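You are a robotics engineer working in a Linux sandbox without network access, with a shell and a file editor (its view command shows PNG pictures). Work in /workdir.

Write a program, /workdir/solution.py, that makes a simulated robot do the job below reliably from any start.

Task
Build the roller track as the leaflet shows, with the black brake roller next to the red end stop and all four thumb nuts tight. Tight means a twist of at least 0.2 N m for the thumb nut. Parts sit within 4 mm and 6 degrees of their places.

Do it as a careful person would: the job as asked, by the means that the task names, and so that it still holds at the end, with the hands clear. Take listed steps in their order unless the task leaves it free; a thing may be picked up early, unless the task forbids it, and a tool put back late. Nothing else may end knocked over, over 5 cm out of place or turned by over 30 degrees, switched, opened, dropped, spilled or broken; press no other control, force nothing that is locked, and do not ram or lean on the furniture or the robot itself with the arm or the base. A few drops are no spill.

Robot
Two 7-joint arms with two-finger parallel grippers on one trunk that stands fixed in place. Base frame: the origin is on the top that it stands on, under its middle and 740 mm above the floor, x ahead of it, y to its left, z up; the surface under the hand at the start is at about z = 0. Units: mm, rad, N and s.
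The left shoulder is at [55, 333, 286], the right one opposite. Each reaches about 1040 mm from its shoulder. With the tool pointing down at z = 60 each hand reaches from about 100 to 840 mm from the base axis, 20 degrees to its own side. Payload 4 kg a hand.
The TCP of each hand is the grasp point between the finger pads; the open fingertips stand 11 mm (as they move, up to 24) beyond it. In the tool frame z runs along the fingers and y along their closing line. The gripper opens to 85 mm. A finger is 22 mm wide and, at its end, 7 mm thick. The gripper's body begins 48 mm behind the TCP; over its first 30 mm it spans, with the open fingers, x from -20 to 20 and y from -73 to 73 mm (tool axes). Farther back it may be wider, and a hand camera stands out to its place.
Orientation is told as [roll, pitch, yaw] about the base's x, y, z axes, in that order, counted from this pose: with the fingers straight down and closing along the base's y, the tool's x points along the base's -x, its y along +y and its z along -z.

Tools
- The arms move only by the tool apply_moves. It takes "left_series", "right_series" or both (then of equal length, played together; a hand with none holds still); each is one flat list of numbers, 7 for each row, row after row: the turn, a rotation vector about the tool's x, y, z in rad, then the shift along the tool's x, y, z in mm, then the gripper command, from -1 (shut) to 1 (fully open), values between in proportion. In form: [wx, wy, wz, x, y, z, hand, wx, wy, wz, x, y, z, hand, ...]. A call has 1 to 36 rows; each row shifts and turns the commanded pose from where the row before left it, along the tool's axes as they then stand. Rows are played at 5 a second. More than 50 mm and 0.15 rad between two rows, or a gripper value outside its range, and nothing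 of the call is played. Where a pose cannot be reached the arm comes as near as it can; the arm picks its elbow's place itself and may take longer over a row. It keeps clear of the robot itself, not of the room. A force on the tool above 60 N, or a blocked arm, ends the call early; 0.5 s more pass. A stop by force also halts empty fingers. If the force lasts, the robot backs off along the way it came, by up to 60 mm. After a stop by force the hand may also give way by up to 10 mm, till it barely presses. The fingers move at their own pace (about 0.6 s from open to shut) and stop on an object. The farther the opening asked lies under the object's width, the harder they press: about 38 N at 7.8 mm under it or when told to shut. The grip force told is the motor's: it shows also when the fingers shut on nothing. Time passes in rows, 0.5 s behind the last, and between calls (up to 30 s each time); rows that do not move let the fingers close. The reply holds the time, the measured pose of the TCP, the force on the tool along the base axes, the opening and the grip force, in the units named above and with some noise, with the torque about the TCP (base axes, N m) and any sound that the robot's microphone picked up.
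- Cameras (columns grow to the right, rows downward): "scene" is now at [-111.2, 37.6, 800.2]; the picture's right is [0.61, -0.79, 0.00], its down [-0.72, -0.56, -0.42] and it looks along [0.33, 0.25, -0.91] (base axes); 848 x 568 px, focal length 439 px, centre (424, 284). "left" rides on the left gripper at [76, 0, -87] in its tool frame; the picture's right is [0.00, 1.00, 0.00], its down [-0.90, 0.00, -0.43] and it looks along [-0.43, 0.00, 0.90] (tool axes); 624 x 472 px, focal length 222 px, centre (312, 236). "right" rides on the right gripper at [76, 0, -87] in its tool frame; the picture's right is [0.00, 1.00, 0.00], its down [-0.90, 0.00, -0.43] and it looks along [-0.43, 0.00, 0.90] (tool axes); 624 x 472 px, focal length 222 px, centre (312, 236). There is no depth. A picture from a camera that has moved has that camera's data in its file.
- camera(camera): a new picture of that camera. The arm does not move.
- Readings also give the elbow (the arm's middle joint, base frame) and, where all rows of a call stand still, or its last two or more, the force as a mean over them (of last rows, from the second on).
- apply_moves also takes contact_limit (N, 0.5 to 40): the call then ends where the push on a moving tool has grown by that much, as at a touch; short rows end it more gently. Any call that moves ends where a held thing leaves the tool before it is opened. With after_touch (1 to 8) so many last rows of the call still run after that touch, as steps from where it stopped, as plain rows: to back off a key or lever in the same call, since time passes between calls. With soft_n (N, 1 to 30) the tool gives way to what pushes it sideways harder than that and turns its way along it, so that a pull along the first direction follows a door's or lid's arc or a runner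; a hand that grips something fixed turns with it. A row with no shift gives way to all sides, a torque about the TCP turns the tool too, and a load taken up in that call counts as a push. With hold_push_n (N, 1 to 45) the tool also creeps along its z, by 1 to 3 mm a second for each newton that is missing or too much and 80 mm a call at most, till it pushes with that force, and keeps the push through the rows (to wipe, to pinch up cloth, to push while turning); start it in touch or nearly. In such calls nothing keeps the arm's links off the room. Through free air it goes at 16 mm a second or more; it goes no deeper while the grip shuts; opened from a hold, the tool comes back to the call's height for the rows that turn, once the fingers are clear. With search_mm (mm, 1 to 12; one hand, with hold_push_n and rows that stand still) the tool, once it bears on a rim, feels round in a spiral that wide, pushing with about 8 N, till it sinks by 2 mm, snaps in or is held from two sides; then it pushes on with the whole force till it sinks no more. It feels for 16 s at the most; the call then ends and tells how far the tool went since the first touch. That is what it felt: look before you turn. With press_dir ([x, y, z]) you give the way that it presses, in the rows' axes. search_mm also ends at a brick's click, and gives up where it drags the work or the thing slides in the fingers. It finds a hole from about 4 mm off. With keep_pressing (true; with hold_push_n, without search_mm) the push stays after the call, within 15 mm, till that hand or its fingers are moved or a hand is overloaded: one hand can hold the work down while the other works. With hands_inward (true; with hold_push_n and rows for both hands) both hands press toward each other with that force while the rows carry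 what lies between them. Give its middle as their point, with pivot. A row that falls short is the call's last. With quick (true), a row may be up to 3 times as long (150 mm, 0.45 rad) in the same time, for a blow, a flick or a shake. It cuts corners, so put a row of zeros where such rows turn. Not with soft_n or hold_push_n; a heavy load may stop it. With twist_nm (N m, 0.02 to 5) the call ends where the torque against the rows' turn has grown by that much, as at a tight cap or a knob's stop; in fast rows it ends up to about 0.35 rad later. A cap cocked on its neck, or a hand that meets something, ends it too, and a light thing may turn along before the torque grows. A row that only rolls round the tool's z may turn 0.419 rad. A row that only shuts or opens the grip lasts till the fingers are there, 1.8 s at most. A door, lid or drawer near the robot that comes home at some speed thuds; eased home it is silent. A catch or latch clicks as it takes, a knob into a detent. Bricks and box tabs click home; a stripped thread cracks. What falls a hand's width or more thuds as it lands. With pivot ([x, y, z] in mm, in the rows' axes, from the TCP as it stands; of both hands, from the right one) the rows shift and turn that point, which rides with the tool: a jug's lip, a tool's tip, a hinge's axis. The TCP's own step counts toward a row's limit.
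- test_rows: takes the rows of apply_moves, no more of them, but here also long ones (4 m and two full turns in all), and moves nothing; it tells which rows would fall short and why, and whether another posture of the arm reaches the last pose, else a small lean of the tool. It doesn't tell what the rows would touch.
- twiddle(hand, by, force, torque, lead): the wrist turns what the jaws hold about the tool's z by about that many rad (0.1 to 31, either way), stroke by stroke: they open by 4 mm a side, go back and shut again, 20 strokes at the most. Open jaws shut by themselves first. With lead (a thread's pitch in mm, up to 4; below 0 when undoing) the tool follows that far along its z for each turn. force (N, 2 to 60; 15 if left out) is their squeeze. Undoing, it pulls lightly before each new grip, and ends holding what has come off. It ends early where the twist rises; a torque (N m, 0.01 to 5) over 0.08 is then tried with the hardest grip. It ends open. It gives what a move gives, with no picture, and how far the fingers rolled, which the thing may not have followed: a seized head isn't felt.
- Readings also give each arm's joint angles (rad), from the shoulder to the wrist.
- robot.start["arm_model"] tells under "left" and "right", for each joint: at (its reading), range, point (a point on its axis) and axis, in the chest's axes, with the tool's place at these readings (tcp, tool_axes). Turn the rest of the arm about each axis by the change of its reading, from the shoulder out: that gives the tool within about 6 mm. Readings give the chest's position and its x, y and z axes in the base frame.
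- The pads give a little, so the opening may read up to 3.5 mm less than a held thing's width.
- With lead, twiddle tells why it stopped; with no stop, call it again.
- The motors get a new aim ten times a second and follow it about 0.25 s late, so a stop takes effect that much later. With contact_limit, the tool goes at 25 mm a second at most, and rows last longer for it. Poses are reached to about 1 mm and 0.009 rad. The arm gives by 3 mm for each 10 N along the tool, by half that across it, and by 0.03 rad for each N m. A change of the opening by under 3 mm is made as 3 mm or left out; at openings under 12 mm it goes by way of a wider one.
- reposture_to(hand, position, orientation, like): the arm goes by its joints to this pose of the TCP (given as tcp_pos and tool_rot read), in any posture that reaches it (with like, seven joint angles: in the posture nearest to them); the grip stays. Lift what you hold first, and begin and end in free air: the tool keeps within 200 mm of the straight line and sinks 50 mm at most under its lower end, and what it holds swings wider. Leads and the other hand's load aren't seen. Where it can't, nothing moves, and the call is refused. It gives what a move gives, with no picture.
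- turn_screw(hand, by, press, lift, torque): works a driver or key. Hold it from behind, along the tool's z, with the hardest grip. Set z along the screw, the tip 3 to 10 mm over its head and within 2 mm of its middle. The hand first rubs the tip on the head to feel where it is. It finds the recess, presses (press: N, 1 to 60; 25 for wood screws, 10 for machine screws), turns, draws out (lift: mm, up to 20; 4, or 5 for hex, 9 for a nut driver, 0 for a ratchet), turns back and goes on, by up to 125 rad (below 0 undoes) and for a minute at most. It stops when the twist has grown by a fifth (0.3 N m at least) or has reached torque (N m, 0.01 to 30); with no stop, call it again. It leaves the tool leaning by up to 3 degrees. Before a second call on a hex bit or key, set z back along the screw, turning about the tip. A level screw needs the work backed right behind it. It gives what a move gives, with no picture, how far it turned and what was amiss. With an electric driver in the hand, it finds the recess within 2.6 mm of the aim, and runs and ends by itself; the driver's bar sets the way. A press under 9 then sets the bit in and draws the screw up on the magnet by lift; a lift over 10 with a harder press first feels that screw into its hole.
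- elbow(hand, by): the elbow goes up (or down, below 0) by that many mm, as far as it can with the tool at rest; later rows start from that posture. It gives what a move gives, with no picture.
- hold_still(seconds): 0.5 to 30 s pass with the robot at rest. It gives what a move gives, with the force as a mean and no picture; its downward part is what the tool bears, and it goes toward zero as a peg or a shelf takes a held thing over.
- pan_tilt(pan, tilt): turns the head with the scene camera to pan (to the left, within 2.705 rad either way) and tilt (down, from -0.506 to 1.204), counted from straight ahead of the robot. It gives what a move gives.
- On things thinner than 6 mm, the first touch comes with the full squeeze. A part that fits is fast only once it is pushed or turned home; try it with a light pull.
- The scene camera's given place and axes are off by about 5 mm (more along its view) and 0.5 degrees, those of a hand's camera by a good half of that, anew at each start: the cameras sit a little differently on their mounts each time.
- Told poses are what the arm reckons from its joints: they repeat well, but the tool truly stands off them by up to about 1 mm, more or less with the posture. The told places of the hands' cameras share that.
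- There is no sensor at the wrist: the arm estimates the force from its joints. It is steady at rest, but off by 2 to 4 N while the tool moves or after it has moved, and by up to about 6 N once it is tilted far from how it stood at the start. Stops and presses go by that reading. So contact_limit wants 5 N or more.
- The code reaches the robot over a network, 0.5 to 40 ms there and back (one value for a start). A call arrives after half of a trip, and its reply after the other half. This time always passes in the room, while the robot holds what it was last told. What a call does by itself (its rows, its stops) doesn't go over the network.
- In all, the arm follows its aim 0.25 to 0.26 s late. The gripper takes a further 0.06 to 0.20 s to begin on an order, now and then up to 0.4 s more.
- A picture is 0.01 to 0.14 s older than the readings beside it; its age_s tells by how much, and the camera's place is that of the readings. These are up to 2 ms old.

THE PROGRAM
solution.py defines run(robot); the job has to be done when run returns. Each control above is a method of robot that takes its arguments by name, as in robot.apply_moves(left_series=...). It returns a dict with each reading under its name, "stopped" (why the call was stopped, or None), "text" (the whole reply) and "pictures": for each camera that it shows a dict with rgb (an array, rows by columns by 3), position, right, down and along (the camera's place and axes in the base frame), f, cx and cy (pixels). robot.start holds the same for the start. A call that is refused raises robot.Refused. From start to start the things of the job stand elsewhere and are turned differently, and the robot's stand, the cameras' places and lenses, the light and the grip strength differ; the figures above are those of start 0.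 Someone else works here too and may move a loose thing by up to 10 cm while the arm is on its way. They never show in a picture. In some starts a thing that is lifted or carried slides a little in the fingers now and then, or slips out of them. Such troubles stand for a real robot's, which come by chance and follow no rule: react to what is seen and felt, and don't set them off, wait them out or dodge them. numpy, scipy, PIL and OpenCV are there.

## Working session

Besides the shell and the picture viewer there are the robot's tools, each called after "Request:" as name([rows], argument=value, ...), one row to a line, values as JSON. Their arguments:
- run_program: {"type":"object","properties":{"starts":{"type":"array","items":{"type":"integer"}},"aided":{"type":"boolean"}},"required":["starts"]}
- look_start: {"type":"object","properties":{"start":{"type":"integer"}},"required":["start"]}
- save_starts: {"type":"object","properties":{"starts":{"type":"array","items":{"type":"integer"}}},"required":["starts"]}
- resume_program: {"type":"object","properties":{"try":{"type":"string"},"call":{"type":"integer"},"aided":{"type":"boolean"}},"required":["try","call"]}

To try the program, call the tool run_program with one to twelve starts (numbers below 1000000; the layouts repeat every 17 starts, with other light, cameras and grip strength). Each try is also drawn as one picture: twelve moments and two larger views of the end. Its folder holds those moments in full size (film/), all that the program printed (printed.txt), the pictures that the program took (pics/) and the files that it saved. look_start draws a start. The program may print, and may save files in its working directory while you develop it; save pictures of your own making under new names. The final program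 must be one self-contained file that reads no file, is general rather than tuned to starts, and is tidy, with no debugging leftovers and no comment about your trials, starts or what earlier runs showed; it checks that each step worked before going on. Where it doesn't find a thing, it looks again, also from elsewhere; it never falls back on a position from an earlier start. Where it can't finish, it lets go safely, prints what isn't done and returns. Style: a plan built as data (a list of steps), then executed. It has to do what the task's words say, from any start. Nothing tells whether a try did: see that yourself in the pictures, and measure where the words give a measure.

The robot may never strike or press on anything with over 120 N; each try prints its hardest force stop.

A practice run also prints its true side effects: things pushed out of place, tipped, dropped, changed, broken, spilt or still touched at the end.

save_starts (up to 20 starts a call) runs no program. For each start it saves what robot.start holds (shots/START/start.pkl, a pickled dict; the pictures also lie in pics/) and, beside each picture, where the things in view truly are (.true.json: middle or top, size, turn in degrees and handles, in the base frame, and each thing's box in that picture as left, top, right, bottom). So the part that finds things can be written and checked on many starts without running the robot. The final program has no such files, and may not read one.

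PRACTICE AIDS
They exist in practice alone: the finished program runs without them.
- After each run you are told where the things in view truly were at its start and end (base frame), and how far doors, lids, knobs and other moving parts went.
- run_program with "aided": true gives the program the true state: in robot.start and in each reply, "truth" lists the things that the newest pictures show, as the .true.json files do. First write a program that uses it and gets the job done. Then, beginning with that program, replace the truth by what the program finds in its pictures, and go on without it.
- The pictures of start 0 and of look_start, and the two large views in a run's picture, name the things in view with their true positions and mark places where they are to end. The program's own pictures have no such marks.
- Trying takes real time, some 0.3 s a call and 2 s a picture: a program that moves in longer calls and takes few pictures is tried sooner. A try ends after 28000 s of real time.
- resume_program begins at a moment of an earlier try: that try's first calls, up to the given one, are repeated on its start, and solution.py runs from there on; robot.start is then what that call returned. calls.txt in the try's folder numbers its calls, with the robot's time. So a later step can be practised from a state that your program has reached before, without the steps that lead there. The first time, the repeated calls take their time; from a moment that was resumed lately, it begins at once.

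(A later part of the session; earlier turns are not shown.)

```bash
cd /workdir && cat src/30_search.py src/40_fit.py src/45_room.py
```

```text
# ---------------------------------------------------------------- coarse search in plan

class Window:
    """A rectangle of the table, cut into cells; rows are x and columns y."""

    def __init__(self, x, y, half_x, half_y, cell=4.0):
        self.cell = cell
        self.xs, self.ys = np.arange(x - half_x, x + half_x, cell), np.arange(y - half_y, y + half_y, cell)
        self.points = grid(self.xs, self.ys, [0]).reshape(len(self.xs), len(self.ys), 3)

    def show(self, view, image, z):
        """The image as seen from above on the level z."""
        return view.sample(image * view.free, view.project(self.points + UP * z))

    def values(self, cells, points):
        index = np.round((points[..., :2] - self.points[0, 0, :2]) / self.cell).astype(int)
        return cells[np.clip(index[..., 0], 0, len(self.xs) - 1), np.clip(index[..., 1], 0, len(self.ys) - 1)]

    def inside(self, placed, half_x, half_y):
        local = np.abs(apply(inverse(placed), self.points))
        return (local[..., 0] < half_x) & (local[..., 1] < half_y)

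    def pale(self, views, z):
        """One where the views show something pale, minus one where they show the mat."""
        seen = sum(self.show(view, np.ones(view.shape, np.float32), z) for view in views)
        return sum(self.show(view, view.metal - view.mat, z) for view in views) / np.maximum(seen, 1)

    def best_places(self, cells, pattern, yaws, count=1, spacing=30.0, allowed=True):
        """Slide and turn a pattern, a list of (points, weight), over a map. Returns (score, pose) pairs."""
        reach = int(max(np.hypot(*points[:, :2].T).max() for points, _ in pattern) / self.cell) + 2
        best = np.full(cells.shape, -9.0, np.float32)
        best_yaw = np.zeros_like(best)
        for yaw in yaws:
            kernel = np.zeros((2 * reach + 1,) * 2, np.float32)
            for points, weight in pattern:
                index = np.round(apply(flat_pose(0, 0, 0, yaw), points)[:, :2] / self.cell).astype(int) + reach
                np.add.at(kernel, tuple(index.T), weight / len(points))
            score = cv2.filter2D(cells, -1, kernel, borderType=cv2.BORDER_CONSTANT)
            best_yaw[score > best] = yaw
            best = np.maximum(best, score)
        best, places = np.where(allowed, best, -9), []
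        for _ in range(count):
            i, j = np.unravel_index(best.argmax(), best.shape)
            places.append((float(best[i, j]), flat_pose(self.xs[i], self.ys[j], 0, float(best_yaw[i, j]))))
            best[self.inside(places[-1][1], *np.broadcast_to(spacing, 2))] = -9
        return places


TABLE = Window(350, 100, 550, 1000)


def search_frame(views):
    along = np.arange(-165, 166, 3)
    bars = grid(along, (-75, -69, -63, 63, 69, 75), [0])
    beside = np.vstack([grid(along, (-96, -90, 90, 96), [0]), grid(along[14:-14], (-44, -38, 38, 44), [0]),
                        grid((-190, -184, 184, 190), np.arange(-78, 79, 3), [0])])
    pattern = [(bars, 0.5), (beside, -0.5)]
    return TABLE.best_places(TABLE.pale(views, BAR_TOP), pattern, np.radians(np.arange(0, 180, 2)))[0]


def search_leaflet(views, window, allowed, frame, back):
    """The score and the pose of the middle of the leaflet's lower edge. back: bearing of the wall."""
    along = np.arange(-205, 206, 4)
    pattern = [(grid((4, 10, 16, 30), along, [0]), 0.4), (grid((-16, -10, -4), along, [0]), -0.4),
               (grid((4, 10), (-202, -196, -190, 190, 196, 202), [0]), 0.1),
               (grid((0, 6), (-232, -226, -220, 220, 226, 232), [0]), -0.1)]
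    pale = window.pale(views, 0) * ~window.inside(frame, 180, 88)
    return window.best_places(pale, pattern, back + np.radians(np.arange(-30, 31, 2)), allowed=allowed)[0]


def search_nuts(view):
    """Likely places of nuts as (score, pose): they show as a brass spot within a grey ring."""
    _, _, stats, centres = cv2.connectedComponentsWithStats((view.brass * view.free > 0.4).astype(np.uint8))
    tops = view.on_level(centres[1:][stats[1:, cv2.CC_STAT_AREA] >= 4], 2 * NUT.half[2])
    grey = view.nut * view.free
    places = [(view.values(grey, top + rod(10.5, 0, 0, 2)).mean(), flat_pose(*top[:2], NUT.half[2])) for top in tops]
    return sorted(places, key=lambda place: -place[0])[:8]


def search_fallen_nuts(view, level):
    """Likely places of nuts in any position as (score, pose): grey patches of the right size on the mat."""
    patches = (np.maximum(view.dark, view.brass) * view.free > 0.5).astype(np.uint8)
    _, _, stats, centres = cv2.connectedComponentsWithStats(cv2.morphologyEx(patches, cv2.MORPH_OPEN, np.ones((3, 3))))
    middles = view.on_level(centres[1:], level)
    scale = view.focal / apply(inverse(view.camera), middles)[:, 2]
    areas, spans = stats[1:, cv2.CC_STAT_AREA] / scale ** 2, stats[1:, 2:4].max(1) / scale
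    return [(view.values(view.mat, middle + rod(25, 0, 0, 2)).mean(), pose(middle))
            for middle in middles[(areas > 250) & (areas < 1100) & (spans < 48)]]


def search_part(view, part, window, allowed):
    """Likely places of a long part as (score, pose), the best first. allowed: the cells where it may lie."""
    level = part.levels[0]
    colour = window.show(view, view.colour(part.colour), level)
    cells = np.where(allowed, colour / np.maximum(colour + window.show(view, view.mat, level), 0.8), 0)
    length, width, _ = part.half
    along, across = np.arange(-length + 4, length - 3, 2.0), np.linspace(-0.6, 0.6, 5) * width
    ends = np.outer((-1, 1), length + np.array([14, 19])).ravel()
    sides = np.outer((-1, 1), width + np.array([6] if part in ROLLERS else [13, 17])).ravel()
    pattern = [(grid(along, across, [0]), 1.0), (grid(ends, across, [0]), -0.4), (grid(along, sides, [0]), -0.6)]
    yaws = np.arange(0, np.pi, min(0.1, 6 / length))
    places = window.best_places(cells.astype(np.float32), pattern, yaws, 8, (1.6 * length, width + 10))
    return [(score, raised(place, level)) for score, place in places]


# ---------------------------------------------------------------- fitting outlines

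def hulls_of(view, solids, placed, camera=None):
    """For each convex solid in front of the camera: its outline's corners in the model and in pixels."""
    to_camera = inverse(view.camera if camera is None else camera) @ placed
    for solid in solids:
        if apply(to_camera, solid)[:, 2].min() > 15:
            pixels = view.project(apply(placed, solid), camera)
            order = cv2.convexHull(pixels.astype(np.float32), returnPoints=False)[:, 0]
            yield solid[order], pixels[order]


def silhouette(view, things, grow=0):
    """Mask of (solids, pose) pairs."""
    mask = np.zeros(view.shape, np.float32)
    for solids, placed in things:
        for _, pixels in hulls_of(view, solids, placed):
            cv2.fillConvexPoly(mask, np.round(np.clip(pixels, -9999, 9999) * 8).astype(np.int32), 1, shift=3)
    return cv2.dilate(mask, np.ones((2 * grow + 1,) * 2, np.uint8)) if grow else mask


def outline(view, solids, placed, clear, spacing=3.0):
    """Points along the visible outline of a model, with their outward normals in the picture."""
    hulls = list(hulls_of(view, solids, placed))
    points, normals, owners = [np.zeros((0, 3))], [np.zeros((0, 2))], [np.zeros(0, int)]
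    for index, (corners, pixels) in enumerate(hulls):
        sides = np.roll(pixels, -1, 0) - pixels
        lengths = np.hypot(*sides.T) + 1e-9
        marks = np.concatenate([[0], np.cumsum(lengths)])
        at = np.arange(spacing / 2, marks[-1], max(spacing, marks[-1] / 600))
        side = np.searchsorted(marks, at) - 1
        share = ((at - marks[side]) / lengths[side])[:, None]
        points.append(corners[side] * (1 - share) + np.roll(corners, -1, 0)[side] * share)
        normals.append(sides[side, ::-1] * [1, -1] / lengths[side, None])
        owners.append(np.full(len(at), index))
    points, normals, owners = map(np.concatenate, (points, normals, owners))
    if not len(points):
        return points, normals
    at = view.project(apply(placed, points))
    keep = view.sample(clear, at[None])[0] > 0.99
    keep &= (at > 4).all(1) & (at < np.array(view.shape[::-1]) - 5).all(1)
    for index, (_, pixels) in enumerate(hulls):
        sides = np.roll(pixels, -1, 0) - pixels
        outward = sides[:, ::-1] * [1, -1] / (np.hypot(*sides.T)[:, None] + 1e-9)
        covered = ((at + normals) @ outward.T - (pixels * outward).sum(1)).max(1) < 0
        keep &= ~covered | (owners == index)
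    return points[keep], normals[keep]


class Edges:
    """Where the outline of a model was met in one picture."""

    def __init__(self, view, solids, placed, colour, reach, hidden=None):
        clear = view.free if hidden is None else view.free * (1 - hidden)
        clear = cv2.erode(clear, np.ones((5, 5), np.uint8))
        points, normals = outline(view, solids, placed, clear)
        self.view, self.expected = view, len(points)
        self.points, self.normals, self.targets = points, normals, normals
        if not len(points):
            return
        steps = np.arange(-reach - 2.5, reach + 2.6, 0.5)
        pixels = view.project(apply(placed, points))
        lines = pixels[:, None] + steps[None, :, None] * normals[:, None]
        tint = view.sample(view.smooth, lines)
        slope = view.contrast(colour, tint[:, 4:-6], tint[:, 6:-4])
        member, shown = view.sample(view.colour(colour), lines), view.sample(clear, lines)
        inside, outside = member[:, 1:-9], member[:, 9:-1]
        score = np.sqrt(slope) * inside * (1 - outside * (0.6 if colour == "metal" else 1.0)) * shown[:, 5:-5]
        score *= 1 - 0.4 * (steps[5:-5] / reach) ** 2
        rows, best = np.arange(len(points)), score.argmax(1)
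        good = score[rows, best] > 0.9
        last = slope.shape[1] - 2
        for _ in range(2):
            best = np.clip(best, 1, last)
            best = best + np.stack([slope[rows, best + k] for k in (-1, 0, 1)]).argmax(0) - 1
        best = np.clip(best, 1, last)
        left, middle, right = (slope[rows, best + k] for k in (-1, 0, 1))
        fine = np.clip(0.5 * (left - right) / np.minimum(left - 2 * middle + right, -1e-6), -1, 1)
        found = pixels + (steps[5:-5][best] + 0.5 * fine)[:, None] * normals
        self.points, self.normals, self.targets = points[good], normals[good], found[good]

    def misfit(self, placed, camera=None):
        return ((self.view.project(apply(placed, self.points), camera) - self.targets) * self.normals).sum(1)

    def hits(self, placed, camera=None):
        return int((np.abs(self.misfit(placed, camera)) < 1.0).sum())


def solve(misfit, spread, start, scale, worth=150):
    """Robust least squares for parameters that are expected within spread of zero.

    Neighbouring edge points share their errors, so all together count as worth points at most."""
    x = np.array(start, float) / spread
    for _ in range(5):
        residual = misfit(x * spread)
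        slopes = np.stack([misfit((x + 1e-3 * unit) * spread) - residual for unit in np.eye(len(x))], 1) / 1e-3
        weight = worth / max(worth, len(residual)) / (1 + (residual / scale) ** 2) ** 1.5
        x -= np.linalg.solve((slopes.T * weight) @ slopes + np.eye(len(x)), slopes.T @ (weight * residual) + x)
    return x * spread


def fit(view, model, guess, spread, reaches=(8, 5, 3, 2), hidden=()):
    """Refine a pose. spread: six expected errors in the model's axes; hidden: (solids, pose) in the way.

    Returns the pose, and the share of its visible outline that the pictures bear out."""
    spread = np.maximum(spread, 1e-5)
    layers = [(sight, silhouette(sight, hidden, 1), *layer)
              for sight in view.sights for layer in model(apply(inverse(guess), sight.camera[:3, 3]))]
    step, edges = np.zeros(6), []
    for reach in reaches:
        placed = guess @ nudge(step)
        edges = [Edges(sight, solids, placed, colour, reach, np.maximum(covered, silhouette(sight, [(before, placed)])))
                 for sight, covered, colour, solids, before in layers]
        step = solve(lambda x: np.concatenate([e.misfit(guess @ nudge(x)) for e in edges]), spread, step, reach / 3)
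    placed = guess @ nudge(step)
    return placed, sum(e.hits(placed) for e in edges) / (8 + sum(e.expected for e in edges))


def slid(view, part, placed, reach):
    """Slide a long part along itself to where its shape covers the most of its colour, with the least beside it."""
    colour = view.colour(part.colour)
    inside, beside = (colour - 0.5) * view.free, colour * view.free

    def score(moved):
        _, solids, before = part.model(apply(inverse(moved), view.camera[:3, 3]))[0]
        shape = silhouette(view, [(solids, moved)])
        flanks = silhouette(view, [(solids, moved @ flat_pose(0, side * part.half[1], 0)) for side in (-0.5, 0.5)])
        return np.vdot(shape > silhouette(view, [(before, moved)]), inside) - np.vdot(flanks > shape, beside)

    poses = [placed @ flat_pose(shift, 0, 0) for shift in sorted(np.arange(-reach, reach + 1, 3.0), key=abs)]
    scores = np.array([score(moved) for moved in poses])
    return poses[np.argmax(scores > scores.max() - 0.005 * abs(scores.max()) - 1)]


def filling(view, part, placed, hidden=()):
    """How much of the part's visible shape has its colour."""
    filled, area = 0.0, 3.0
    for sight in view.sights:
        shape = silhouette(sight, [(part.solids, placed)]) * sight.free * (1 - silhouette(sight, hidden))
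        colour = sight.colour(part.colour)
        if NUT in (part, part.upright):
            colour = colour - 3 * sight.brass if part is UPSIDE_DOWN else np.maximum(colour, sight.brass)
        filled, area = filled + (shape * colour).sum(), area + shape.sum()
    return float(filled / area)


def stop_end_votes(views, frame):
    """Above zero if the narrow last tooth is at the frame's +x end."""
    votes = 0.0
    for view in views:
        slope = np.hypot(*[np.linalg.norm(np.gradient(view.smooth, axis=k), axis=2) for k in (0, 1)])
        for x, sign in ((109.8, 1), (-130.2, 1), (-109.8, -1), (130.2, -1)):
            for y in (-BAR_Y, BAR_Y):
                points = apply(frame, grid(x + np.arange(-1.5, 1.6, 0.5), y + np.arange(-6, 7, 2), [BAR_TOP]))
                if view.values(view.free, points).min() > 0.9:
                    votes += sign * (np.log(2 + view.values(slope, points).reshape(7, 7).mean(1).max()) - 2)
    return votes


def calibrate(views, frame, doubt):
    """Find the error of a hand camera's mount together with the frame's pose, which is doubt mm off."""
    spread = np.array([4, 4, 7, 0.006, 0.006, 0.006, doubt, doubt, 0.3, 1e-4, 1e-4, doubt / 200]
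                      + [0.3, 0.3, 0.3, 7e-4, 7e-4, 7e-4] * len(views))
    start = [view.camera for view in views]
    x, edges = np.zeros(len(spread)), []

    def cameras(x):
        return [camera @ nudge(x[:6]) @ nudge(x[12 + 6 * i:18 + 6 * i]) for i, camera in enumerate(start)]

    def misfit(x):
        placed = frame @ nudge(x[6:12])
        return np.concatenate([e.misfit(placed, camera) for e, camera in zip(edges, cameras(x))])

    for reach in (10, 8, 5, 3, 2, 2):
        edges = [Edges(view, FRAME_TOPS, frame @ nudge(x[6:12]), "metal", reach) for view in views]
        x = solve(misfit, spread, x, reach / 3, 200 * len(views))
        for view, camera in zip(views, cameras(x)):
            view.camera = camera
    share = (np.abs(misfit(x)) < 1).sum() / max(1, sum(e.expected for e in edges))
    for view, camera in zip(views, start):
        view.camera = camera
    return nudge(x[:6]), frame @ nudge(x[6:12]), share


# ---------------------------------------------------------------- what stands in the way

LEAFLET_TOP = 265.0


def outside(*gaps):
    """Distance from a block, given the gaps to its faces; below zero within it."""
    return np.linalg.norm(np.maximum(gaps, 0), axis=0) + np.minimum(np.max(gaps, 0), 0)


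class Room:
    """Tall things that hands and loads keep clear of, and the cells where the mat is bare."""

    def __init__(self, shoulders):
        self.posts = np.array([[*shoulder[:2], 52.0] for shoulder in shoulders] + [[10.0, 0.0, 55.0]])
        self.wall = self.leaflet = None    # the x of each points away from the robot
        self.bare = np.zeros(TABLE.points.shape[:2], np.float32)

    def note(self, view):
        """Mat that a view shows is bare; right under a hand's camera, what is not mat is taken."""
        mat = TABLE.show(view, view.mat, 0)
        if view.tool is not None:
            eye = view.camera[:3, 3]
            below = np.linalg.norm(TABLE.points[..., :2] - eye[:2], axis=2) < 0.75 * eye[2]
            self.bare[below & (TABLE.show(view, np.ones(view.shape, np.float32), 0) > 0.99)] = 0
        self.bare = np.maximum(self.bare, mat)

    def find_wall(self, frame):
        """The wall runs along the frame, at the far edge of the mat."""
        back = heading(frame) + np.pi / 2
        if np.cos(back) < 0:
            back = wrap(back + np.pi)
        depth = apply(inverse(flat_pose(0, 0, 0, back)), TABLE.points[self.bare > 0.8])[:, 0]
        wall = flat_pose(0, 0, 0, back) @ flat_pose(np.percentile(depth, 99.7), 0, 0)
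        self.wall = wall @ flat_pose(0, apply(inverse(wall), frame[:3, 3])[1], 0)

    def to_wall(self, points):
        return -apply(inverse(self.wall), points)[..., 0]

    def distance(self, points):
        """To the nearest tall thing. Beside this workplace, the whole strip along the wall counts as tall."""
        gaps = [np.hypot(points[..., 0] - x, points[..., 1] - y) - radius for x, y, radius in self.posts]
        x, y, z = np.moveaxis(apply(inverse(self.wall), points), -1, 0)
        gaps += [-x, outside(-x - 315, 650 - np.abs(y), z - LEAFLET_TOP)]
        x, y, z = np.moveaxis(apply(inverse(self.leaflet), points), -1, 0)
        section = np.maximum(0.342 * z + 0.94 * (np.abs(x - 96) - 96), z - LEAFLET_TOP)
        return np.min(gaps + [outside(section, np.abs(y) - 210)], 0)

    def clearance(self, tools, spheres):
        """For each tool pose, the least gap between the spheres that ride on it and anything tall."""
        return (self.distance(ride(tools, spheres[:, :3])) - spheres[:, 3]).min(1)

    def is_bare(self, points):
        return TABLE.values(self.bare, points) > 0.4

    def overhang(self, tool):
        """How much of a leaning hand's body would be low over something."""
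        spheres = hand_spheres(40)
        centres = apply(tool, spheres[:, :3])
        low = centres[(centres[:, 2] - spheres[:, 3] < 85) & (spheres[:, 2] < -70)]
        return (~self.is_bare(low[:, None] + rod(35, 0, 0, 2)[:32:4])).sum() / 8
```

```bash
cd /workdir && cat src/50_arm.py
```

```text
# ---------------------------------------------------------------- arms

def between(a, b, step=40.0, angle=0.13):
    """Poses along the straight way from a to b, without a."""
    spin = turn_vector(a[:3, :3].T @ b[:3, :3])
    shift = b[:3, 3] - a[:3, 3]
    count = int(max(1, np.ceil(np.linalg.norm(shift) / step), np.ceil(np.linalg.norm(spin) / angle)))
    return [pose(a[:3, 3] + shift * k / count, a[:3, :3] @ turn(spin * k / count)) for k in range(1, count + 1)]


def row_count(a, b):
    """How many rows lead from one polar place to another; see Arm.polar."""
    radius, bearing, z, spin, roll, pitch = np.moveaxis(b - a, -1, 0)
    shift = np.sqrt(radius ** 2 + (bearing * np.maximum(a[..., 0], b[..., 0])) ** 2 + z ** 2)
    return np.maximum(shift / 45, np.sqrt((bearing + spin) ** 2 + roll ** 2 + pitch ** 2) / 0.135)


def polar_line(a, b, density=1.0):
    return np.linspace(a, b, int(np.ceil(row_count(a, b) * density + 1e-6)) + 1)[1:]


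class Arm:
    """One arm: its commanded pose, its readings and its camera."""

    def __init__(self, robot, name, readings):
        self.robot, self.name, self.readings = robot, name, readings
        self.side = 1 if name == "left" else -1
        axis = np.array([*robot.start["arm_model"][name]["point"][0][:2], 0.0])
        self.shoulder = axis + robot.start["chest position"]
        self.aim, self.opening, self.mount = self.tool, 85.0, MOUNT
        self.first_view = View(robot.start["pictures"][name], self.reading("tcp_pos"), self.width)
        self.load = None      # (part, its pose in the tool's axes)
        self.parked = False

    def reading(self, key):
        return self.readings[f"{self.name}_{key}"]

    @property
    def tool(self):
        rotation = Rotation.from_euler("xyz", self.reading("tool_rot")).as_matrix()
        return pose(self.reading("tcp_pos"), rotation @ TOOL_DOWN)

    @property
    def width(self):
        return self.reading("width")

    @property
    def spheres(self):
        if self.load is None:
            return hand_spheres(self.opening)
        return loaded_spheres(*self.load)

    def holds(self, part):
        return abs(self.width - part.held_width) < 3.5 and self.reading("finger_force") > 8

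    def series(self, poses, start, openings=None):
        rows = []
        for goal, opening in zip(poses, openings or [self.opening] * len(poses)):
            step = inverse(start) @ goal
            rows += [*turn_vector(step[:3, :3]), *step[:3, 3], np.clip(opening / 42.5 - 1, -1, 1)]
            start = goal
        return {f"{self.name}_series": [float(value) for value in rows]}

    def play(self, poses, openings=None, **options):
        """Pass through the poses, one a row. Returns why the arm stopped early, if it did."""
        for first in range(0, len(poses), 36):
            rows = slice(first, first + 36)
            series = self.series(poses[rows], self.aim, openings and openings[rows])
            self.readings.update(self.robot.apply_moves(**series, **options))
            self.aim, last = self.tool, poses[rows][-1]
            if self.readings["stopped"]:
                return self.readings["stopped"]
            if "out of reach" in self.readings["text"]:
                if np.linalg.norm((self.aim - last)[:3, 3]) > 15 or angle_between(self.aim, last) > 0.1:
                    return "out of reach"
            elif "hold_push_n" not in options:
                self.aim = last
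        return None

    def follow(self, poses):
        """Move through free air."""
        stopped = self.play(poses)
        if stopped:
            raise Trouble(stopped)

    def line(self, goal, step=30.0):
        self.follow(between(self.aim, goal, step))

    def ease(self, goal):
        """Move gently, until the hand meets something."""
        return self.play(between(self.aim, goal, 5.0), contact_limit=12)

    def lower(self, z):
        return self.ease(raised(self.aim, z - self.tool[2, 3]))

    def is_caught(self):
        """Pull the load up gently, to feel whether something holds it."""
        return bool(self.ease(raised(self.aim, 12)))

    def sink(self, z):
        """Lower the load to a height; where it meets a rim, press and feel round for the way in."""
        self.lower(z - 2)
        for search in ({}, {"search_mm": 4}):
            if self.tool[2, 3] > z + 3 and self.holds(self.load[0]):
                self.press([self.aim] * 4, **search)

    def press(self, poses, **options):
        self.play(poses, hold_push_n=8, press_dir=(-self.aim[2, :3]).tolist(), **options)

    def jiggle(self):
        """Press a long load down and sway it a little, so that neither end stays hung up."""
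        sways = [(0, 0), (2, 0), (0, 0.012), (-2, 0), (0, -0.012), (0, 0)]
        self.press([self.aim @ flat_pose(0, shift, 0, yaw) for shift, yaw in sways for _ in range(2)])

    def reach_down(self, z):
        """Lower the open fingers to a height. Where they wedge beside a neighbour, they spread to make room."""
        for _ in range(3):
            self.lower(z)
            if self.tool[2, 3] < z + 3:
                return
            self.play([self.aim] * 2, [self.opening + 6, self.opening])
        raise Trouble("the fingers came down on something")

    def grip(self, opening):
        self.opening = opening
        self.play([self.aim])

    def settle(self, goal, near, points=((-20, 0, 20), (20, 0, 20))):
        """Go to a pose in free air until points that ride on the tool are near enough in plan."""
        self.line(goal)
        for attempt in range(7):
            off = np.linalg.norm((apply(self.tool, points) - apply(goal, points))[:, :2], axis=1).max()
            if off < near * (1 + attempt / 6):
                return
            target = self.aim @ inverse(self.tool) @ goal    # the joints only answer to steps of some size
            self.follow(between(self.aim, target @ nudge([0, 0, -3, 0.015, 0.015, 0.025])) + [target] * 2)
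        if off > 3:
            raise Trouble("the hand did not come to its place")

    def look(self):
        picture = self.robot.camera(camera=self.name)["pictures"][self.name]
        return View(picture, self.reading("tcp_pos"), self.width, self.mount)

    def sees(self, tools, points):
        """For each tool pose, the share of the points that the hand's camera would show."""
        view = self.first_view
        local = ride(np.linalg.inv(tools @ self.mount), points)
        return view.sample(view.free, view.project(local, np.eye(4))).mean(1)

    # Around its shoulder the hand is placed by radius, bearing, height, yaw from the bearing, and two tilts.
    def polar(self, tools):
        x, y = (tools[:, :2, 3] - self.shoulder[:2]).T
        bearing, yaw = np.arctan2(y, x), tool_yaw(tools)
        tilt = turn_vector(Rotation.from_rotvec(np.outer(-yaw, UP)).as_matrix() @ tools[:, :3, :3] @ TOOL_DOWN)
        return np.column_stack([np.hypot(x, y), bearing, tools[:, 2, 3], (yaw - bearing) % (2 * np.pi), tilt[:, :2]])

    def polar_now(self):
        place = self.polar(self.aim[None])[0]
        by_wrist = np.pi - self.side * self.reading("joint angles")[6]
        place[3] = by_wrist + wrap(place[3] - by_wrist)
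        return place

    def from_polar(self, places):
        radius, bearing, z, spin, roll, pitch = np.asarray(places, float).T
        rotation = Rotation.from_rotvec(np.outer(bearing + spin, UP)) \
            * Rotation.from_rotvec(np.column_stack([roll, pitch, 0 * z]))
        tools = np.tile(np.eye(4), (len(z), 1, 1))
        tools[:, :3, :3] = rotation.as_matrix() @ TOOL_DOWN
        tools[:, :2, 3] = self.shoulder[:2] + np.column_stack([np.cos(bearing), np.sin(bearing)]) * radius[:, None]
        tools[:, 2, 3] = z
        return tools

    def unwind(self):
        """Bring the joints back to their usual posture, high over the table."""
        self.play(between(self.aim, raised(self.aim, max(0, 380 - self.aim[2, 3]))))
        bearing = self.polar_now()[1]
        tool = self.from_polar([[380, bearing, 400, np.pi, 0, 0]])[0]
        self.readings.update(self.robot.reposture_to(
            hand=self.name, position=tool[:3, 3].tolist(), orientation=[0.0, 0.0, float(tool_yaw(tool))],
            like=[float(-self.side * bearing), 0.3, 0.0, 1.3, 0.0, 1.5, 0.0]))
        self.aim = self.tool

    def leeway(self, tools):
        """How far each pose lies within the arm's range: one or more is comfortable, below zero is out."""
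        wrist = tools[:, :3, 3] - WRIST * tools[:, :3, 2] - self.shoulder
        to_other_arm = np.hypot(wrist[:, 0], wrist[:, 1] + 2 * self.shoulder[1])
        reach, bearing = np.linalg.norm(wrist, axis=1), np.arctan2(wrist[:, 1], wrist[:, 0])
        spin = (tool_yaw(tools) - bearing) % (2 * np.pi)
        upright = np.arctan2(np.hypot(*wrist[:, :2].T), wrist[:, 2]) - np.arccos(np.minimum(
            (UPPER_ARM ** 2 + reach ** 2 - FOREARM ** 2) / (2 * UPPER_ARM * reach), 1))
        return np.min([np.maximum(upright / 0.2, 0.1), (reach - 256) / 60, (724 - reach) / 60,
                       (np.hypot(*wrist[:, :2].T) - 160) / 60, (to_other_arm - 175) / 70,
                       (np.pi - 0.2 - np.abs(spin - np.pi)) / 0.6, (2.7 - np.abs(bearing)) / 0.3], 0)

    def can_pass(self, poses, later=False):
        """Ask the robot whether the hand can go through these poses; later, the other arm will be elsewhere."""
        places = np.vstack([self.polar_now(), self.polar(np.array(poses))])
        way = np.vstack([polar_line(a, b, 0.3) for a, b in zip(places, places[1:])])[:36]
        try:
            text = self.robot.test_rows(**self.series(self.from_polar(way), self.aim))["text"]
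        except self.robot.Refused:
            return True
        return "fall short" not in text or later and "the other arm" in text


class Wrench:
    """A hand that turns a nut clockwise, stroke by stroke, within a range of yaws."""

    def __init__(self, arm, centre, lean, low, high):
        self.arm, self.centre, self.lean = arm, centre, lean
        self.low, self.span, self.middle = low, high - low, (low + high) / 2
        self.yaw = np.clip(self.middle + wrap(tool_yaw(arm.aim) - self.middle), low, high)

    def tool(self, yaw):
        return flat_pose(*self.centre, yaw) @ NUT.grip(0, self.lean)

    def roll(self, start, end, fast=True):
        step = 0.4 if fast and not self.lean else 0.14
        return [self.tool(yaw) for yaw in np.linspace(start, end, int(abs(end - start) / step) + 2)]

    def put_on(self, nut):
        self.centre = np.array([*nut[:2, 3], self.centre[2]])
        self.arm.settle(raised(self.tool(self.yaw), 24), 1.0)
        self.arm.reach_down(self.tool(self.yaw)[2, 3])
        self.arm.aim = self.arm.tool

    def take_hold(self, angle):
        """Open, turn back far enough for a stroke of up to that angle, and shut. Returns where the stroke ends."""
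        arm, angle = self.arm, min(angle, self.span)
        start = self.yaw if self.yaw - self.low > min(angle, 1.5) else self.middle + angle / 2
        back = self.roll(self.yaw, start)
        arm.opening = NUT.opening
        arm.follow([arm.aim] + between(arm.aim, back[0]) + back[1:])
        if apart(arm.tool, back[-1]) > 6:
            raise Trouble("the fingers caught on something")
        arm.aim = arm.tool    # letting go shifts the hand a little, so each grip starts from the measured pose
        onto = between(arm.aim, back[-1])
        stopped = arm.play(onto + onto[-1:], [NUT.opening] * len(onto) + [0])
        if stopped or not arm.holds(NUT):
            raise Trouble(stopped or "the fingers did not get the nut")
        arm.opening, self.yaw = 0, start
        return max(self.low, start - angle)

    def turn(self, angle):
        """One stroke of up to that angle. Returns how far the fingers went."""
        end = self.take_hold(angle)
        self.arm.follow(self.roll(self.yaw, end)[1:])
        angle, self.yaw = self.yaw - end, end
        return angle

    def meets_resistance(self):
        """Whether the nut resists with nearly all the twist that the pads can give. The wrist errs, so strokes vote."""
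        stops = misses = 0
        while stops < 3 and misses < 2:
            end = self.take_hold(1.2)
            twist = max(0.2, 0.05 + 0.009 * self.arm.reading("finger_force"))
            stopped = self.arm.play(self.roll(self.yaw, end, fast=False)[1:], twist_nm=twist)
            if stopped and "torque grew" not in stopped:
                raise Trouble(stopped)
            self.yaw = end + wrap(tool_yaw(self.arm.tool) - end)
            stops, misses = stops + bool(stopped), misses + (not stopped)
        return misses < 2


# ---------------------------------------------------------------- ways and grips

def loaded_spheres(part, hold):
    load = np.column_stack([apply(hold, part.spheres[:, :3]), part.spheres[:, 3]])
    return np.vstack([hand_spheres(part.held_width), load])


def effort(arm, room, tools, spheres):
    """Cost of each pose: zero where it is easy, infinite where it is out of reach or touches something tall."""
    leeway, gap = arm.leeway(tools), room.clearance(tools, spheres)
    body = spheres[spheres[:, 2] < -70]
    gap[(ride(tools, body[:, :3])[..., 2] - body[:, 3]).min(1) < 12] = 0    # it would come too near the table
    cost = ramp(leeway, 1, 0) ** 2 + 2 * ramp(gap, 40, 0) ** 2
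    return np.where((leeway > 0) & (gap > 4), cost, np.inf)


def route(arm, room, start, goal):
    """Poses along a short, low way between two polar places that keeps clear of everything tall."""
    ends, spheres = np.array([start, goal]), arm.spheres
    gaps, leeway = room.clearance(arm.from_polar(ends), spheres), arm.leeway(arm.from_polar(ends)).min()

    def allowed(places):
        tools = arm.from_polar(places)
        needed = np.minimum((gaps + 6 * row_count(places[:, None], ends)).min(1), 30) - 2
        return (room.clearance(tools, spheres) > needed) & (arm.leeway(tools) > min(leeway, 0) - 0.05)

    random = np.random.default_rng(0)
    for count in (0, 80, 400):
        vias = start + random.random((count, 6)) * (goal - start)
        vias += random.normal(size=(count, 6)) * [80, 0.25, 0, 0.6, 0, 0]
        vias[::3, 0] = random.uniform(165, 300, len(vias[::3]))
        vias[:, 2] += random.exponential(count / 4, count) * (random.random(count) < 0.5)
        vias = vias[(np.abs(vias[:, 3] - np.pi) < np.pi) & (vias[:, 2] < 430)]
        nodes = np.vstack([ends, vias[allowed(vias)]]) if count else ends
        extra_height = (nodes[:, None, 2] + nodes[:, 2] - ends[:, 2].sum()).clip(0)
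        costs = row_count(nodes[:, None], nodes) + 1.5 + extra_height / 60
        clear = set()
        for _ in range(4 * count + 1):
            lengths, after = dijkstra(costs, indices=1, return_predecessors=True)
            if np.isinf(lengths[0]):
                break
            legs = [(0, after[0])]
            while legs[-1][1] != 1:
                legs.append((legs[-1][1], after[legs[-1][1]]))
            for i, j in set(legs) - clear:
                if allowed(polar_line(nodes[i], nodes[j], 2)).all():
                    clear.add((i, j))
                else:
                    costs[i, j] = costs[j, i] = np.inf
            if clear.issuperset(legs):
                return list(arm.from_polar(np.vstack([polar_line(nodes[i], nodes[j]) for i, j in legs])))
    raise Trouble("no clear way for the arm")
```

```bash
cd /workdir && sed -n 1,380p src/60_job.py
```

```text
# ---------------------------------------------------------------- the plan

@dataclass(frozen=True, eq=False)
class Step:
    action: str          # a method of Job
    text: str
    part: Part = None
    seat: tuple = None   # x, y, z and yaw of the part in the frame's axes


ACROSS = np.pi / 2
NUT_LOOSE, NUT_TIGHT = 62.0, 56.0    # heights of a nut's middle
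PLAN = [
    Step("survey", "find the frame"),
    Step("calibrate", "measure the frame"),
    *[Step("fit", f"fit track roller {k + 1}", ROLLER, (SLOTS[k], 0, 30, ACROSS)) for k in range(4)],
    Step("fit", "fit the brake roller", BRAKE, (SLOTS[4], 0, 30, ACROSS)),
    Step("fit", "fit the end stop", STOP, (SLOTS[5], 0, 40, ACROSS)),
    *[Step("fit", f"fit guide rail {k + 1}", RAIL, (0, y, 56, 0)) for k, y in enumerate((STUD_Y, -STUD_Y))],
    *[Step(action, f"{action} thumb nut {k + 1}", NUT, (*stud, NUT_LOOSE, 0))
      for k, stud in enumerate(STUDS) for action in ("fit", "tighten")],
    Step("inspect", "check the track"),
]
ATTEMPTS = 6
CLEAR = 86.0         # fingertips and loads travel at this height or above
STAND_OFF = flat_pose(0, 0, -70)    # of a hand from a part that the other one holds
THREAD = 2 * np.pi * (NUT_LOOSE - NUT_TIGHT)    # rad from a nut's first turn to its seat
OVERRUN = 3.0        # rad that the fingers turn beyond that; they slip once the nut is tight


@dataclass
class Piece:
    """A part as a picture shows it."""
    part: Part
    pose: np.ndarray
    quality: float

    def is_at(self, other):
        return overlap(self.part, self.pose, other)


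@dataclass
class Move:
    """One way to take a part from where it lies to a goal."""
    cost: float
    arm: Arm
    part: Part
    lying: np.ndarray
    goal: np.ndarray
    grip: np.ndarray      # the tool in the part's axes
    relay: bool = False   # the goal is a spot on the table, on the way to the seat
    taking: np.ndarray = None    # in the part's axes, the other hand's tool that takes it over at the goal


def above(tool, width):
    """The pose over a grip from which the hand looks and travels."""
    return raised(tool, max(35.0, CLEAR + finger_tip(width) - tool[2, 3]))


def lifted(part, placed):
    """The part at the height at which it is carried."""
    return raised(placed, max(25.0, CLEAR + part.half[2] - placed[2, 3]))


def levelled(placed):
    return flat_pose(*placed[:3, 3], heading(placed))


def is_in_seat(part, placed, seat):
    """Whether both ends of the part are at those of its seat. The next wrong places lie well beyond the limits."""
    along, across, under, over = {NUT: (4, 4, 9, 9), RAIL: (4.5, 6, 15, 5)}.get(part, (4.5, 4, 6, 6))
    ends = np.outer((-1, 1), [part.half[0] * (part is not NUT), 0, 0])
    found = apply(inverse(seat) @ placed, ends)
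    off = found[found[:, 0].argsort()] - ends
    return ((off > [-along, -across, -under]) & (off < [along, across, over])).all()


class Job:
    """What is known of the table, and the actions that the plan names."""

    def __init__(self, robot):
        self.robot = robot
        readings = dict(robot.start)
        self.arms = [Arm(robot, name, readings) for name in HANDS]
        self.arm = None
        self.room = Room([arm.shoulder for arm in self.arms])
        self.views = deque(maxlen=7)
        self.frame = None
        self.fitted = {}    # step: pose of its part
        self.turned = defaultdict(float)    # seat: rad that its nut has been turned
        self.upset = set()  # kinds of parts that have given trouble, and may have fallen over
        self.move = None    # the one under way
        self.failed = []    # moves that ended in trouble

    # ------------------------------------------------------------ getting about

    def way(self, arm, goal):
        """Poses that rise to the travelling height and lead to a goal."""
        if arm.load is None:
            rise = CLEAR + finger_tip(arm.opening) - arm.aim[2, 3]
        else:
            part, hold = arm.load
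            rise = CLEAR - apply(arm.aim @ hold, np.vstack(part.body))[:, 2].min()
        start = arm.polar_now()
        poses = between(arm.aim, raised(arm.aim, rise), 25) + [raised(arm.aim, rise)] if rise > 8 else []
        start[2] += rise * bool(poses)
        poses += route(arm, self.room, start, arm.polar(goal[None])[0]) + [goal]
        return [tool for a, b in zip([arm.aim] + poses, poses) for tool in between(a, b, 49, 0.148)]

    def travel(self, arm, goal):
        """Go to a pose. Where the robot is in its own way, step aside, unwind the arm and go on from there."""
        arm.parked = False
        stopped = arm.play(self.way(arm, goal))
        if stopped == "out of reach":
            steps = np.array([pose(shift) @ arm.aim for shift in rod(60, 0, 25, 2)])
            arm.ease(steps[np.minimum(arm.leeway(steps), self.room.clearance(steps, arm.spheres) / 20).argmax()])
            if np.abs(arm.reading("joint angles"))[[0, 2, 4]].max() > 2.3:
                arm.unwind()
            arm.follow(self.way(arm, goal))
        elif stopped:
            raise Trouble(stopped)

    def park(self, arm):
        """Put a hand aside, high up on its own side."""
        if arm.parked:
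            return
        now = arm.polar_now()
        spots = [(430, bearing, 330) for bearing in (1.0, 1.4, 1.9)] + [(350, bearing, 520) for bearing in (-0.5, -0.2)]
        places = np.array([[radius, arm.side * bearing, z, np.clip(now[3] + change, 1.2, 5.1), 0, 0]
                           for radius, bearing, z in spots for change in (-1, 0, 1)])
        tools = arm.from_polar(places)
        cost = row_count(now, places) + 30 * ramp(self.room.clearance(tools, arm.spheres), 80, 0)
        cost += 100 * (places[:, 2] > 500) + 30 * ramp(np.linalg.norm((tools - self.frame)[:, :2, 3], axis=1), 600, 300)
        for index, place in enumerate(places):
            arc = np.linspace([place[0], now[1], *place[2:]], place, 12)
            cost[index] += 1000 * (self.room.to_wall(arm.from_polar(arc)[:, :3, 3]).min() < 95)
        self.travel(arm, tools[cost.argmin()])
        arm.parked = True

    def other(self, arm):
        return self.arms[arm is self.arms[0]]

    def use(self, arm):
        self.arm = arm
        self.park(self.other(arm))

    def distance_cost(self, arm, tools):
        return row_count(arm.polar_now(), arm.polar(tools)) / 50 + 0.5 * (arm is not self.arm)

    def viewpoint(self, arm, points, height, spins):
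        """The best pose to see the points from, with its cost."""
        centre = points.mean(0)
        spots = flat_pose(*centre[:2], height)[None] + np.zeros((81, 1, 1))
        spots[:, :3, 3] += grid(*[np.linspace(-280, 280, 9)] * 2, [0])
        spots[:, :3, :3] = TOOL_DOWN
        places = np.array([[*place[:3], spin, 0, lean] for place in arm.polar(spots)
                           for spin in spins for lean in (-0.35, 0, 0.25)])
        tools = arm.from_polar(places)
        cost = effort(arm, self.room, tools, hand_spheres(85)) + 4 * (1 - arm.sees(tools, points))
        distance = np.linalg.norm(ride(tools, arm.mount[None, :3, 3])[:, 0] - centre, axis=1)
        cost += distance / min(150, 1.5 * np.abs(points - centre).max() + 1)
        return cost.min(), tools[cost.argmin()]

    # ------------------------------------------------------------ looking

    def keep(self, view):
        self.room.note(view)
        self.views.appendleft(view)
        return view

    def look_from_head(self):
        return self.keep(View(self.robot.camera(camera="scene")["pictures"]["scene"]))

    def look(self, arm, in_depth=False):
        """A picture from a hand; in depth, with a second one from beside it."""
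        view, here = arm.look(), arm.aim
        sides = np.array([raised(here, 15) @ flat_pose(0, shift, 0) for shift in (110, -110, 70, -70)])
        costs = effort(arm, self.room, sides, arm.spheres) + [0, 0, 1, 1]
        if in_depth and np.isfinite(costs.min()):
            with suppress(Trouble):
                arm.line(sides[costs.argmin()])
                view.sights.append(arm.look())
            arm.line(here)
        return self.keep(view)

    def look_at(self, centre, size=130, height=215):
        """Show a patch of the table to the hand that sees it best."""
        points = centre * [1, 1, 0] + grid(*[np.linspace(-size, size, 5)] * 2, [20])
        points = points[self.room.distance(points) > 0]
        options = []
        for arm in self.arms if len(points) else []:
            cost, tool = self.viewpoint(arm, points, height, np.linspace(0.8, 5.5, 6))
            options.append((cost + self.distance_cost(arm, tool[None])[0], arm, tool))
        cost, arm, tool = min(options, key=lambda option: option[0], default=(np.inf, None, None))
        if np.isinf(cost):
            return None
        self.use(arm)
        arm.opening = 85
        with suppress(Trouble):
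            self.travel(arm, tool)
        return self.look(arm)

    def pictures(self):
        """The latest pictures of the table, then new ones from all around."""
        yield from list(self.views)
        yield self.look_from_head()
        back = flat_pose(*self.frame[:3, 3], heading(self.room.wall))
        for x, y in ((0, -380), (0, 380), (0, 0), (-200, -300), (-200, 300), (-200, 0), (200, -380),
                     (200, 380), (0, -620), (0, 620), (170, 0)):
            view = self.look_at(apply(back, [x, y, 0]))
            if view is not None:
                yield view

    def built(self, kinds=(*ROLLERS, STOP, RAIL, NUT)):
        """(solids, pose) of the parts on the frame."""
        return [(step.part.body, placed) for step, placed in self.fitted.items() if step.part in kinds]

    def on_frame(self, placed, half_length=0):
        points = apply(inverse(self.frame) @ placed, grid(np.linspace(-1, 1, 7) * half_length, [0], [0]))
        return (np.abs(points[:, :2]) < [BAR_END + 12, BAR_Y + 22]).all(1).any()

    def find(self, part, view):
        """The loose parts of a kind that a picture shows, the surest first."""
        kinds = [part] + [kind for kind in FALLEN if kind.upright is part and part in self.upset]
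        for kind in set(kinds) - set(view.found):
            view.found[kind] = [self.measure(kind, view, guess, score)
                                for score, guess in self.search(kind, view) if score > 0.4]
        taken = view.outdated + [placed for step, placed in self.fitted.items() if step.part is part]
        found = []
        for piece in sorted(sum((view.found[kind] for kind in kinds), []), key=lambda piece: -piece.quality):
            if piece.quality > (0.45 if piece.part.upright else 0.3) and not any(map(piece.is_at, taken)):
                found.append(piece)
                taken.append(piece.pose)
        return found

    def search(self, part, view):
        """Likely places of a part on the mat, within reach of the frame."""
        eye = view.camera[:3, 3]
        window = TABLE if view.tool is None else Window(*eye[:2], *[np.clip(2 * eye[2], 380, 600)] * 2)
        allowed = TABLE.values(cv2.blur(self.room.bare, (41, 41)), window.points) > 0.15
        allowed &= (self.room.distance(window.points) > 0) & window.inside(self.frame, 750, 420)
        if NUT in (part, part.upright):
            places = search_nuts(view) if part is NUT else search_fallen_nuts(view, part.levels[0])
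            on_studs = silhouette(view, self.built([NUT]))
            places = [(score, place) for score, place in places if not view.values(on_studs, place[None, :3, 3])[0]]
        else:
            places = search_part(view, part, window, allowed)
        return [(score, place) for score, place in places
                if window.values(allowed, place[:3, 3]) and np.linalg.norm(place[:2, 3] - eye[:2]) < 2 * eye[2]]

    def measure(self, part, view, guess, score):
        """Fit a part to a likely place, in each way in which it may lie there."""
        ways = [(part.levels[0], 0.0)]
        if view.tool is not None and self.on_frame(guess, part.half[0]):
            ways += [(level, 0.0) for level in part.levels[1:]]
            if len(view.sights) > 1 and part.half[0] > 20:
                ways += product((part.half[2] + 22, part.levels[1] + 10), np.array([-1, 1]) * 18 / part.half[0])
        yaws = [0.0] if part.symmetry > 1 else np.arange(0, 2 * np.pi, np.pi / 4 if part.tipped else np.pi)
        pieces = []
        for (level, tilt), yaw in product(ways, yaws):
            start = flat_pose(*view.on_level(view.project(guess[:3, 3]), level), heading(guess) + yaw) @ pitched(tilt)
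            depth, rock = 5 if part in ROLLERS else 0.5, 0.001
            if level != part.levels[0]:
                depth, rock = (5, 0.08) if len(view.sights) > 1 else (2, 0.005)
            swing = 0.4 if part.tipped else 0.06
            placed, share = fit(view, part.model, start, [10, 6, depth, 0.001, rock, swing], (10, 6, 3, 2))
            if RAIL in (part, part.upright) and share > 0.3:
                placed, share = fit(view, part.model, slid(view, part, placed, 75), [4, 2, depth, 0.001, rock, 0.01])
            share *= ramp(filling(view, part, placed), 0.55, 0.8) * (0.6 + 0.4 * score)
            pieces.append(Piece(part, placed, share * (0.92 if part.upright else 1)))
        return max(pieces, key=lambda piece: piece.quality)

    def frame_in(self, view, hidden):
        """The frame's pose as this picture shows it."""
        placed, share = fit(view, frame_model, self.frame, [1.2, 1.2, 0.6, 0.001, 0.001, 0.003], (5, 3, 2), hidden)
        return levelled(placed) if share > 0.3 and apart(placed, self.frame) < 4 else self.frame

    def seat_in(self, view, step, hidden):
        """A step's seat as this picture shows it."""
        if step.part is not NUT:
            return self.frame_in(view, hidden + self.built()) @ flat_pose(*step.seat)
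        guess = self.frame @ flat_pose(*step.seat[:2], 0)
        stud, share = fit(view, stud_model, guess, [1.2, 1.2, 0.2, 0, 0, 0], (4, 3, 2), hidden)
        return raised(stud if share > 0.4 and apart(stud, guess) < 3.5 else guess, step.seat[2])

    def seated(self, step, view):
        """The part's pose, if the picture shows it in its seat."""
        part = step.part
        hidden = self.built({RAIL: (*ROLLERS, STOP, NUT), NUT: ()}.get(part, (RAIL,)))
        if part is NUT:
            seat = raised(self.frame @ flat_pose(*step.seat), -min(self.turned[step.seat], THREAD) / (2 * np.pi))
        else:
            seat = self.seat_in(view, step, [])
        rock = 0.04 if len(view.sights) > 1 else 0.004
        placed, share = fit(view, part.model, seat, [1, 0.7, 2, 0.001, rock, 0.003], (4, 3, 2), hidden)
        rock = rock if part in (RAIL, NUT) else 0.04
        elsewhere, other = fit(view, part.model, seat, [3, 2, 3, 0.001, rock, 0.02], hidden=hidden)
        if other > share + (0.15 if part is RAIL else 0.05):
            placed, share = elsewhere, other
        shown = share > 0.4 and filling(view, part, placed, hidden) > 0.7
        return placed if shown and is_in_seat(part, placed, seat) else None

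    # ------------------------------------------------------------ choosing a grip

    def crowding(self, part, lying, tools):
        """Cost of fingers that would come down on something beside the part."""
        half, tip = part.opening / 2, finger_tip(part.opening)
        pads = ride(tools, grid((-10, 0, 10), (-half - 7, -half - 3, half + 3, half + 7), [tip]))
        beside = (np.abs(apply(inverse(lying), pads))[..., :2] > np.add(part.half[:2], 6)).any(-1)
        x, y, z = np.abs(apply(inverse(self.frame), pads)).T
        on_bar = (x < BAR_END + 4) & (np.abs(y - BAR_Y) < 14) & (z < BAR_TOP)
        links = grid((-12, 0, 12), (-half - 28, -half - 14, half + 14, half + 28), [tip - 46])
        x, y, z = np.abs(ride(inverse(self.frame) @ tools, links)).T
        on_stud = (np.hypot(x - STUD_X, y - STUD_Y) < 12) & (z < STUD_TOP + 5)
        return (beside & ~self.room.is_bare(pads)).mean(1) + 1.5 * on_bar.any(0) + on_stud.any(0)

    def moves(self, part, lying, goal, turns=None):
        """All ways to take a part to a goal or to one of its turns, the best first."""
        turns = part.turns if turns is None else turns
        moves = []
        for arm, (grip, awkward) in product(self.arms, part.grips):
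            empty, loaded = hand_spheres(part.opening), loaded_spheres(part, inverse(grip))
            picks, puts = lying @ part.turns @ grip, goal @ turns @ grip
            costs = []
            for tools, placed, spheres in ((picks, lying, empty), (puts, goal, loaded)):
                high = raised(tools, lifted(part, placed)[2, 3] - placed[2, 3])
                costs.append(np.maximum(effort(arm, self.room, tools, empty), effort(arm, self.room, high, spheres)))
            costs[0] += self.distance_cost(arm, picks) + self.crowding(part, lying, picks)
            for failed in self.failed:
                change = np.abs(inverse(failed.lying @ failed.grip) @ picks - np.eye(4))
                costs[0] += 0.7 * (failed.arm is arm) * (change[:, :3] < [0.15, 0.15, 0.15, 12]).all((1, 2))
            carry = row_count(arm.polar(picks)[:, None], arm.polar(puts)) / 40
            total = costs[0][:, None] + costs[1] + carry + awkward
            i, j = np.unravel_index(total.argmin(), total.shape)
            if np.isfinite(total[i, j]):
                moves.append(Move(total[i, j], arm, part, lying @ part.turns[i], goal @ turns[j], grip))
        return sorted(moves, key=lambda move: move.cost)

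    def free_spots(self, part, near, yaws):
        """Places on the bare mat where a part can be laid down, the nearest first."""
        length, width, height = part.half
        footprint = grid(np.arange(-length - 30, length + 31, 6), np.arange(-width - 28, width + 29, 6), [0])
        centres = TABLE.points[::8, ::8].reshape(-1, 3)
        centres = centres[np.linalg.norm(centres - near * [1, 1, 0], axis=1).argsort()]
        for centre, yaw in product(centres[self.room.is_bare(centres)], yaws):
            spot = flat_pose(*centre[:2], height, yaw)
            points = apply(spot, footprint)
            beside_frame = (np.abs(apply(inverse(self.frame), points))[:, :2] > [BAR_END + 5, BAR_Y + 20]).any(1)
            if beside_frame.all() and self.room.is_bare(points).all() and self.room.distance(points).min() > 30:
                yield spot

    def relays(self, part, lying, goal):
        """Ways to a spot on the table from which the part can go on to the goal."""
        yaws = [0.0] if part is NUT else [heading(lying), heading(goal), heading(goal) + ACROSS]
        middle = np.mean([arm.shoulder for arm in self.arms], 0) + [300, 0, 0]
        moves = []
        for spot in islice(self.free_spots(part, middle, yaws), 0, 90, 3):
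            there, onward = self.moves(part, lying, spot), self.moves(part, spot, goal)
            if there and onward:
                moves.append(replace(there[0], cost=there[0].cost + onward[0].cost + 1, relay=True))
        return sorted(moves, key=lambda move: move.cost)

    def exchanges(self, part, lying, _):
        """Ways to take a fallen part to where the other hand can take it by its top."""
        moves = []
        for x, z, yaw, swing in product((270, 330, 390), (140, 200, 280), (0, np.pi), (0, -0.4, 0.4)):
            meeting = flat_pose(x, 0, z, yaw + swing) @ nudge([0, 0, 0, -np.pi / 4, 0, 0])
            for move in self.moves(part, lying, meeting):
                far_end = flat_pose(0, 0, 0, np.pi * (move.grip[0, 3] < 0))
                taking = ON_SIDE @ far_end @ part.upright.grip(part.offsets[0], 0)
                cost = sum(effort(arm, self.room, meeting @ grip @ [np.eye(4), STAND_OFF], hand_spheres(part.opening))
                           for arm, grip in ((move.arm, move.grip), (self.other(move.arm), taking))).max()
                if move.arm.side * np.cos(yaw) > 0 and np.isfinite(cost):
                    moves.append(replace(move, cost=move.cost + 5 * cost, taking=taking))
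        return moves

    def rightings(self, part, lying, _):
        """Ways to set a fallen nut down again, turned toward upright."""
        moves = []
        for spot in islice(self.free_spots(part, lying[:3, 3], [0.0]), 0, 40, 8):
```

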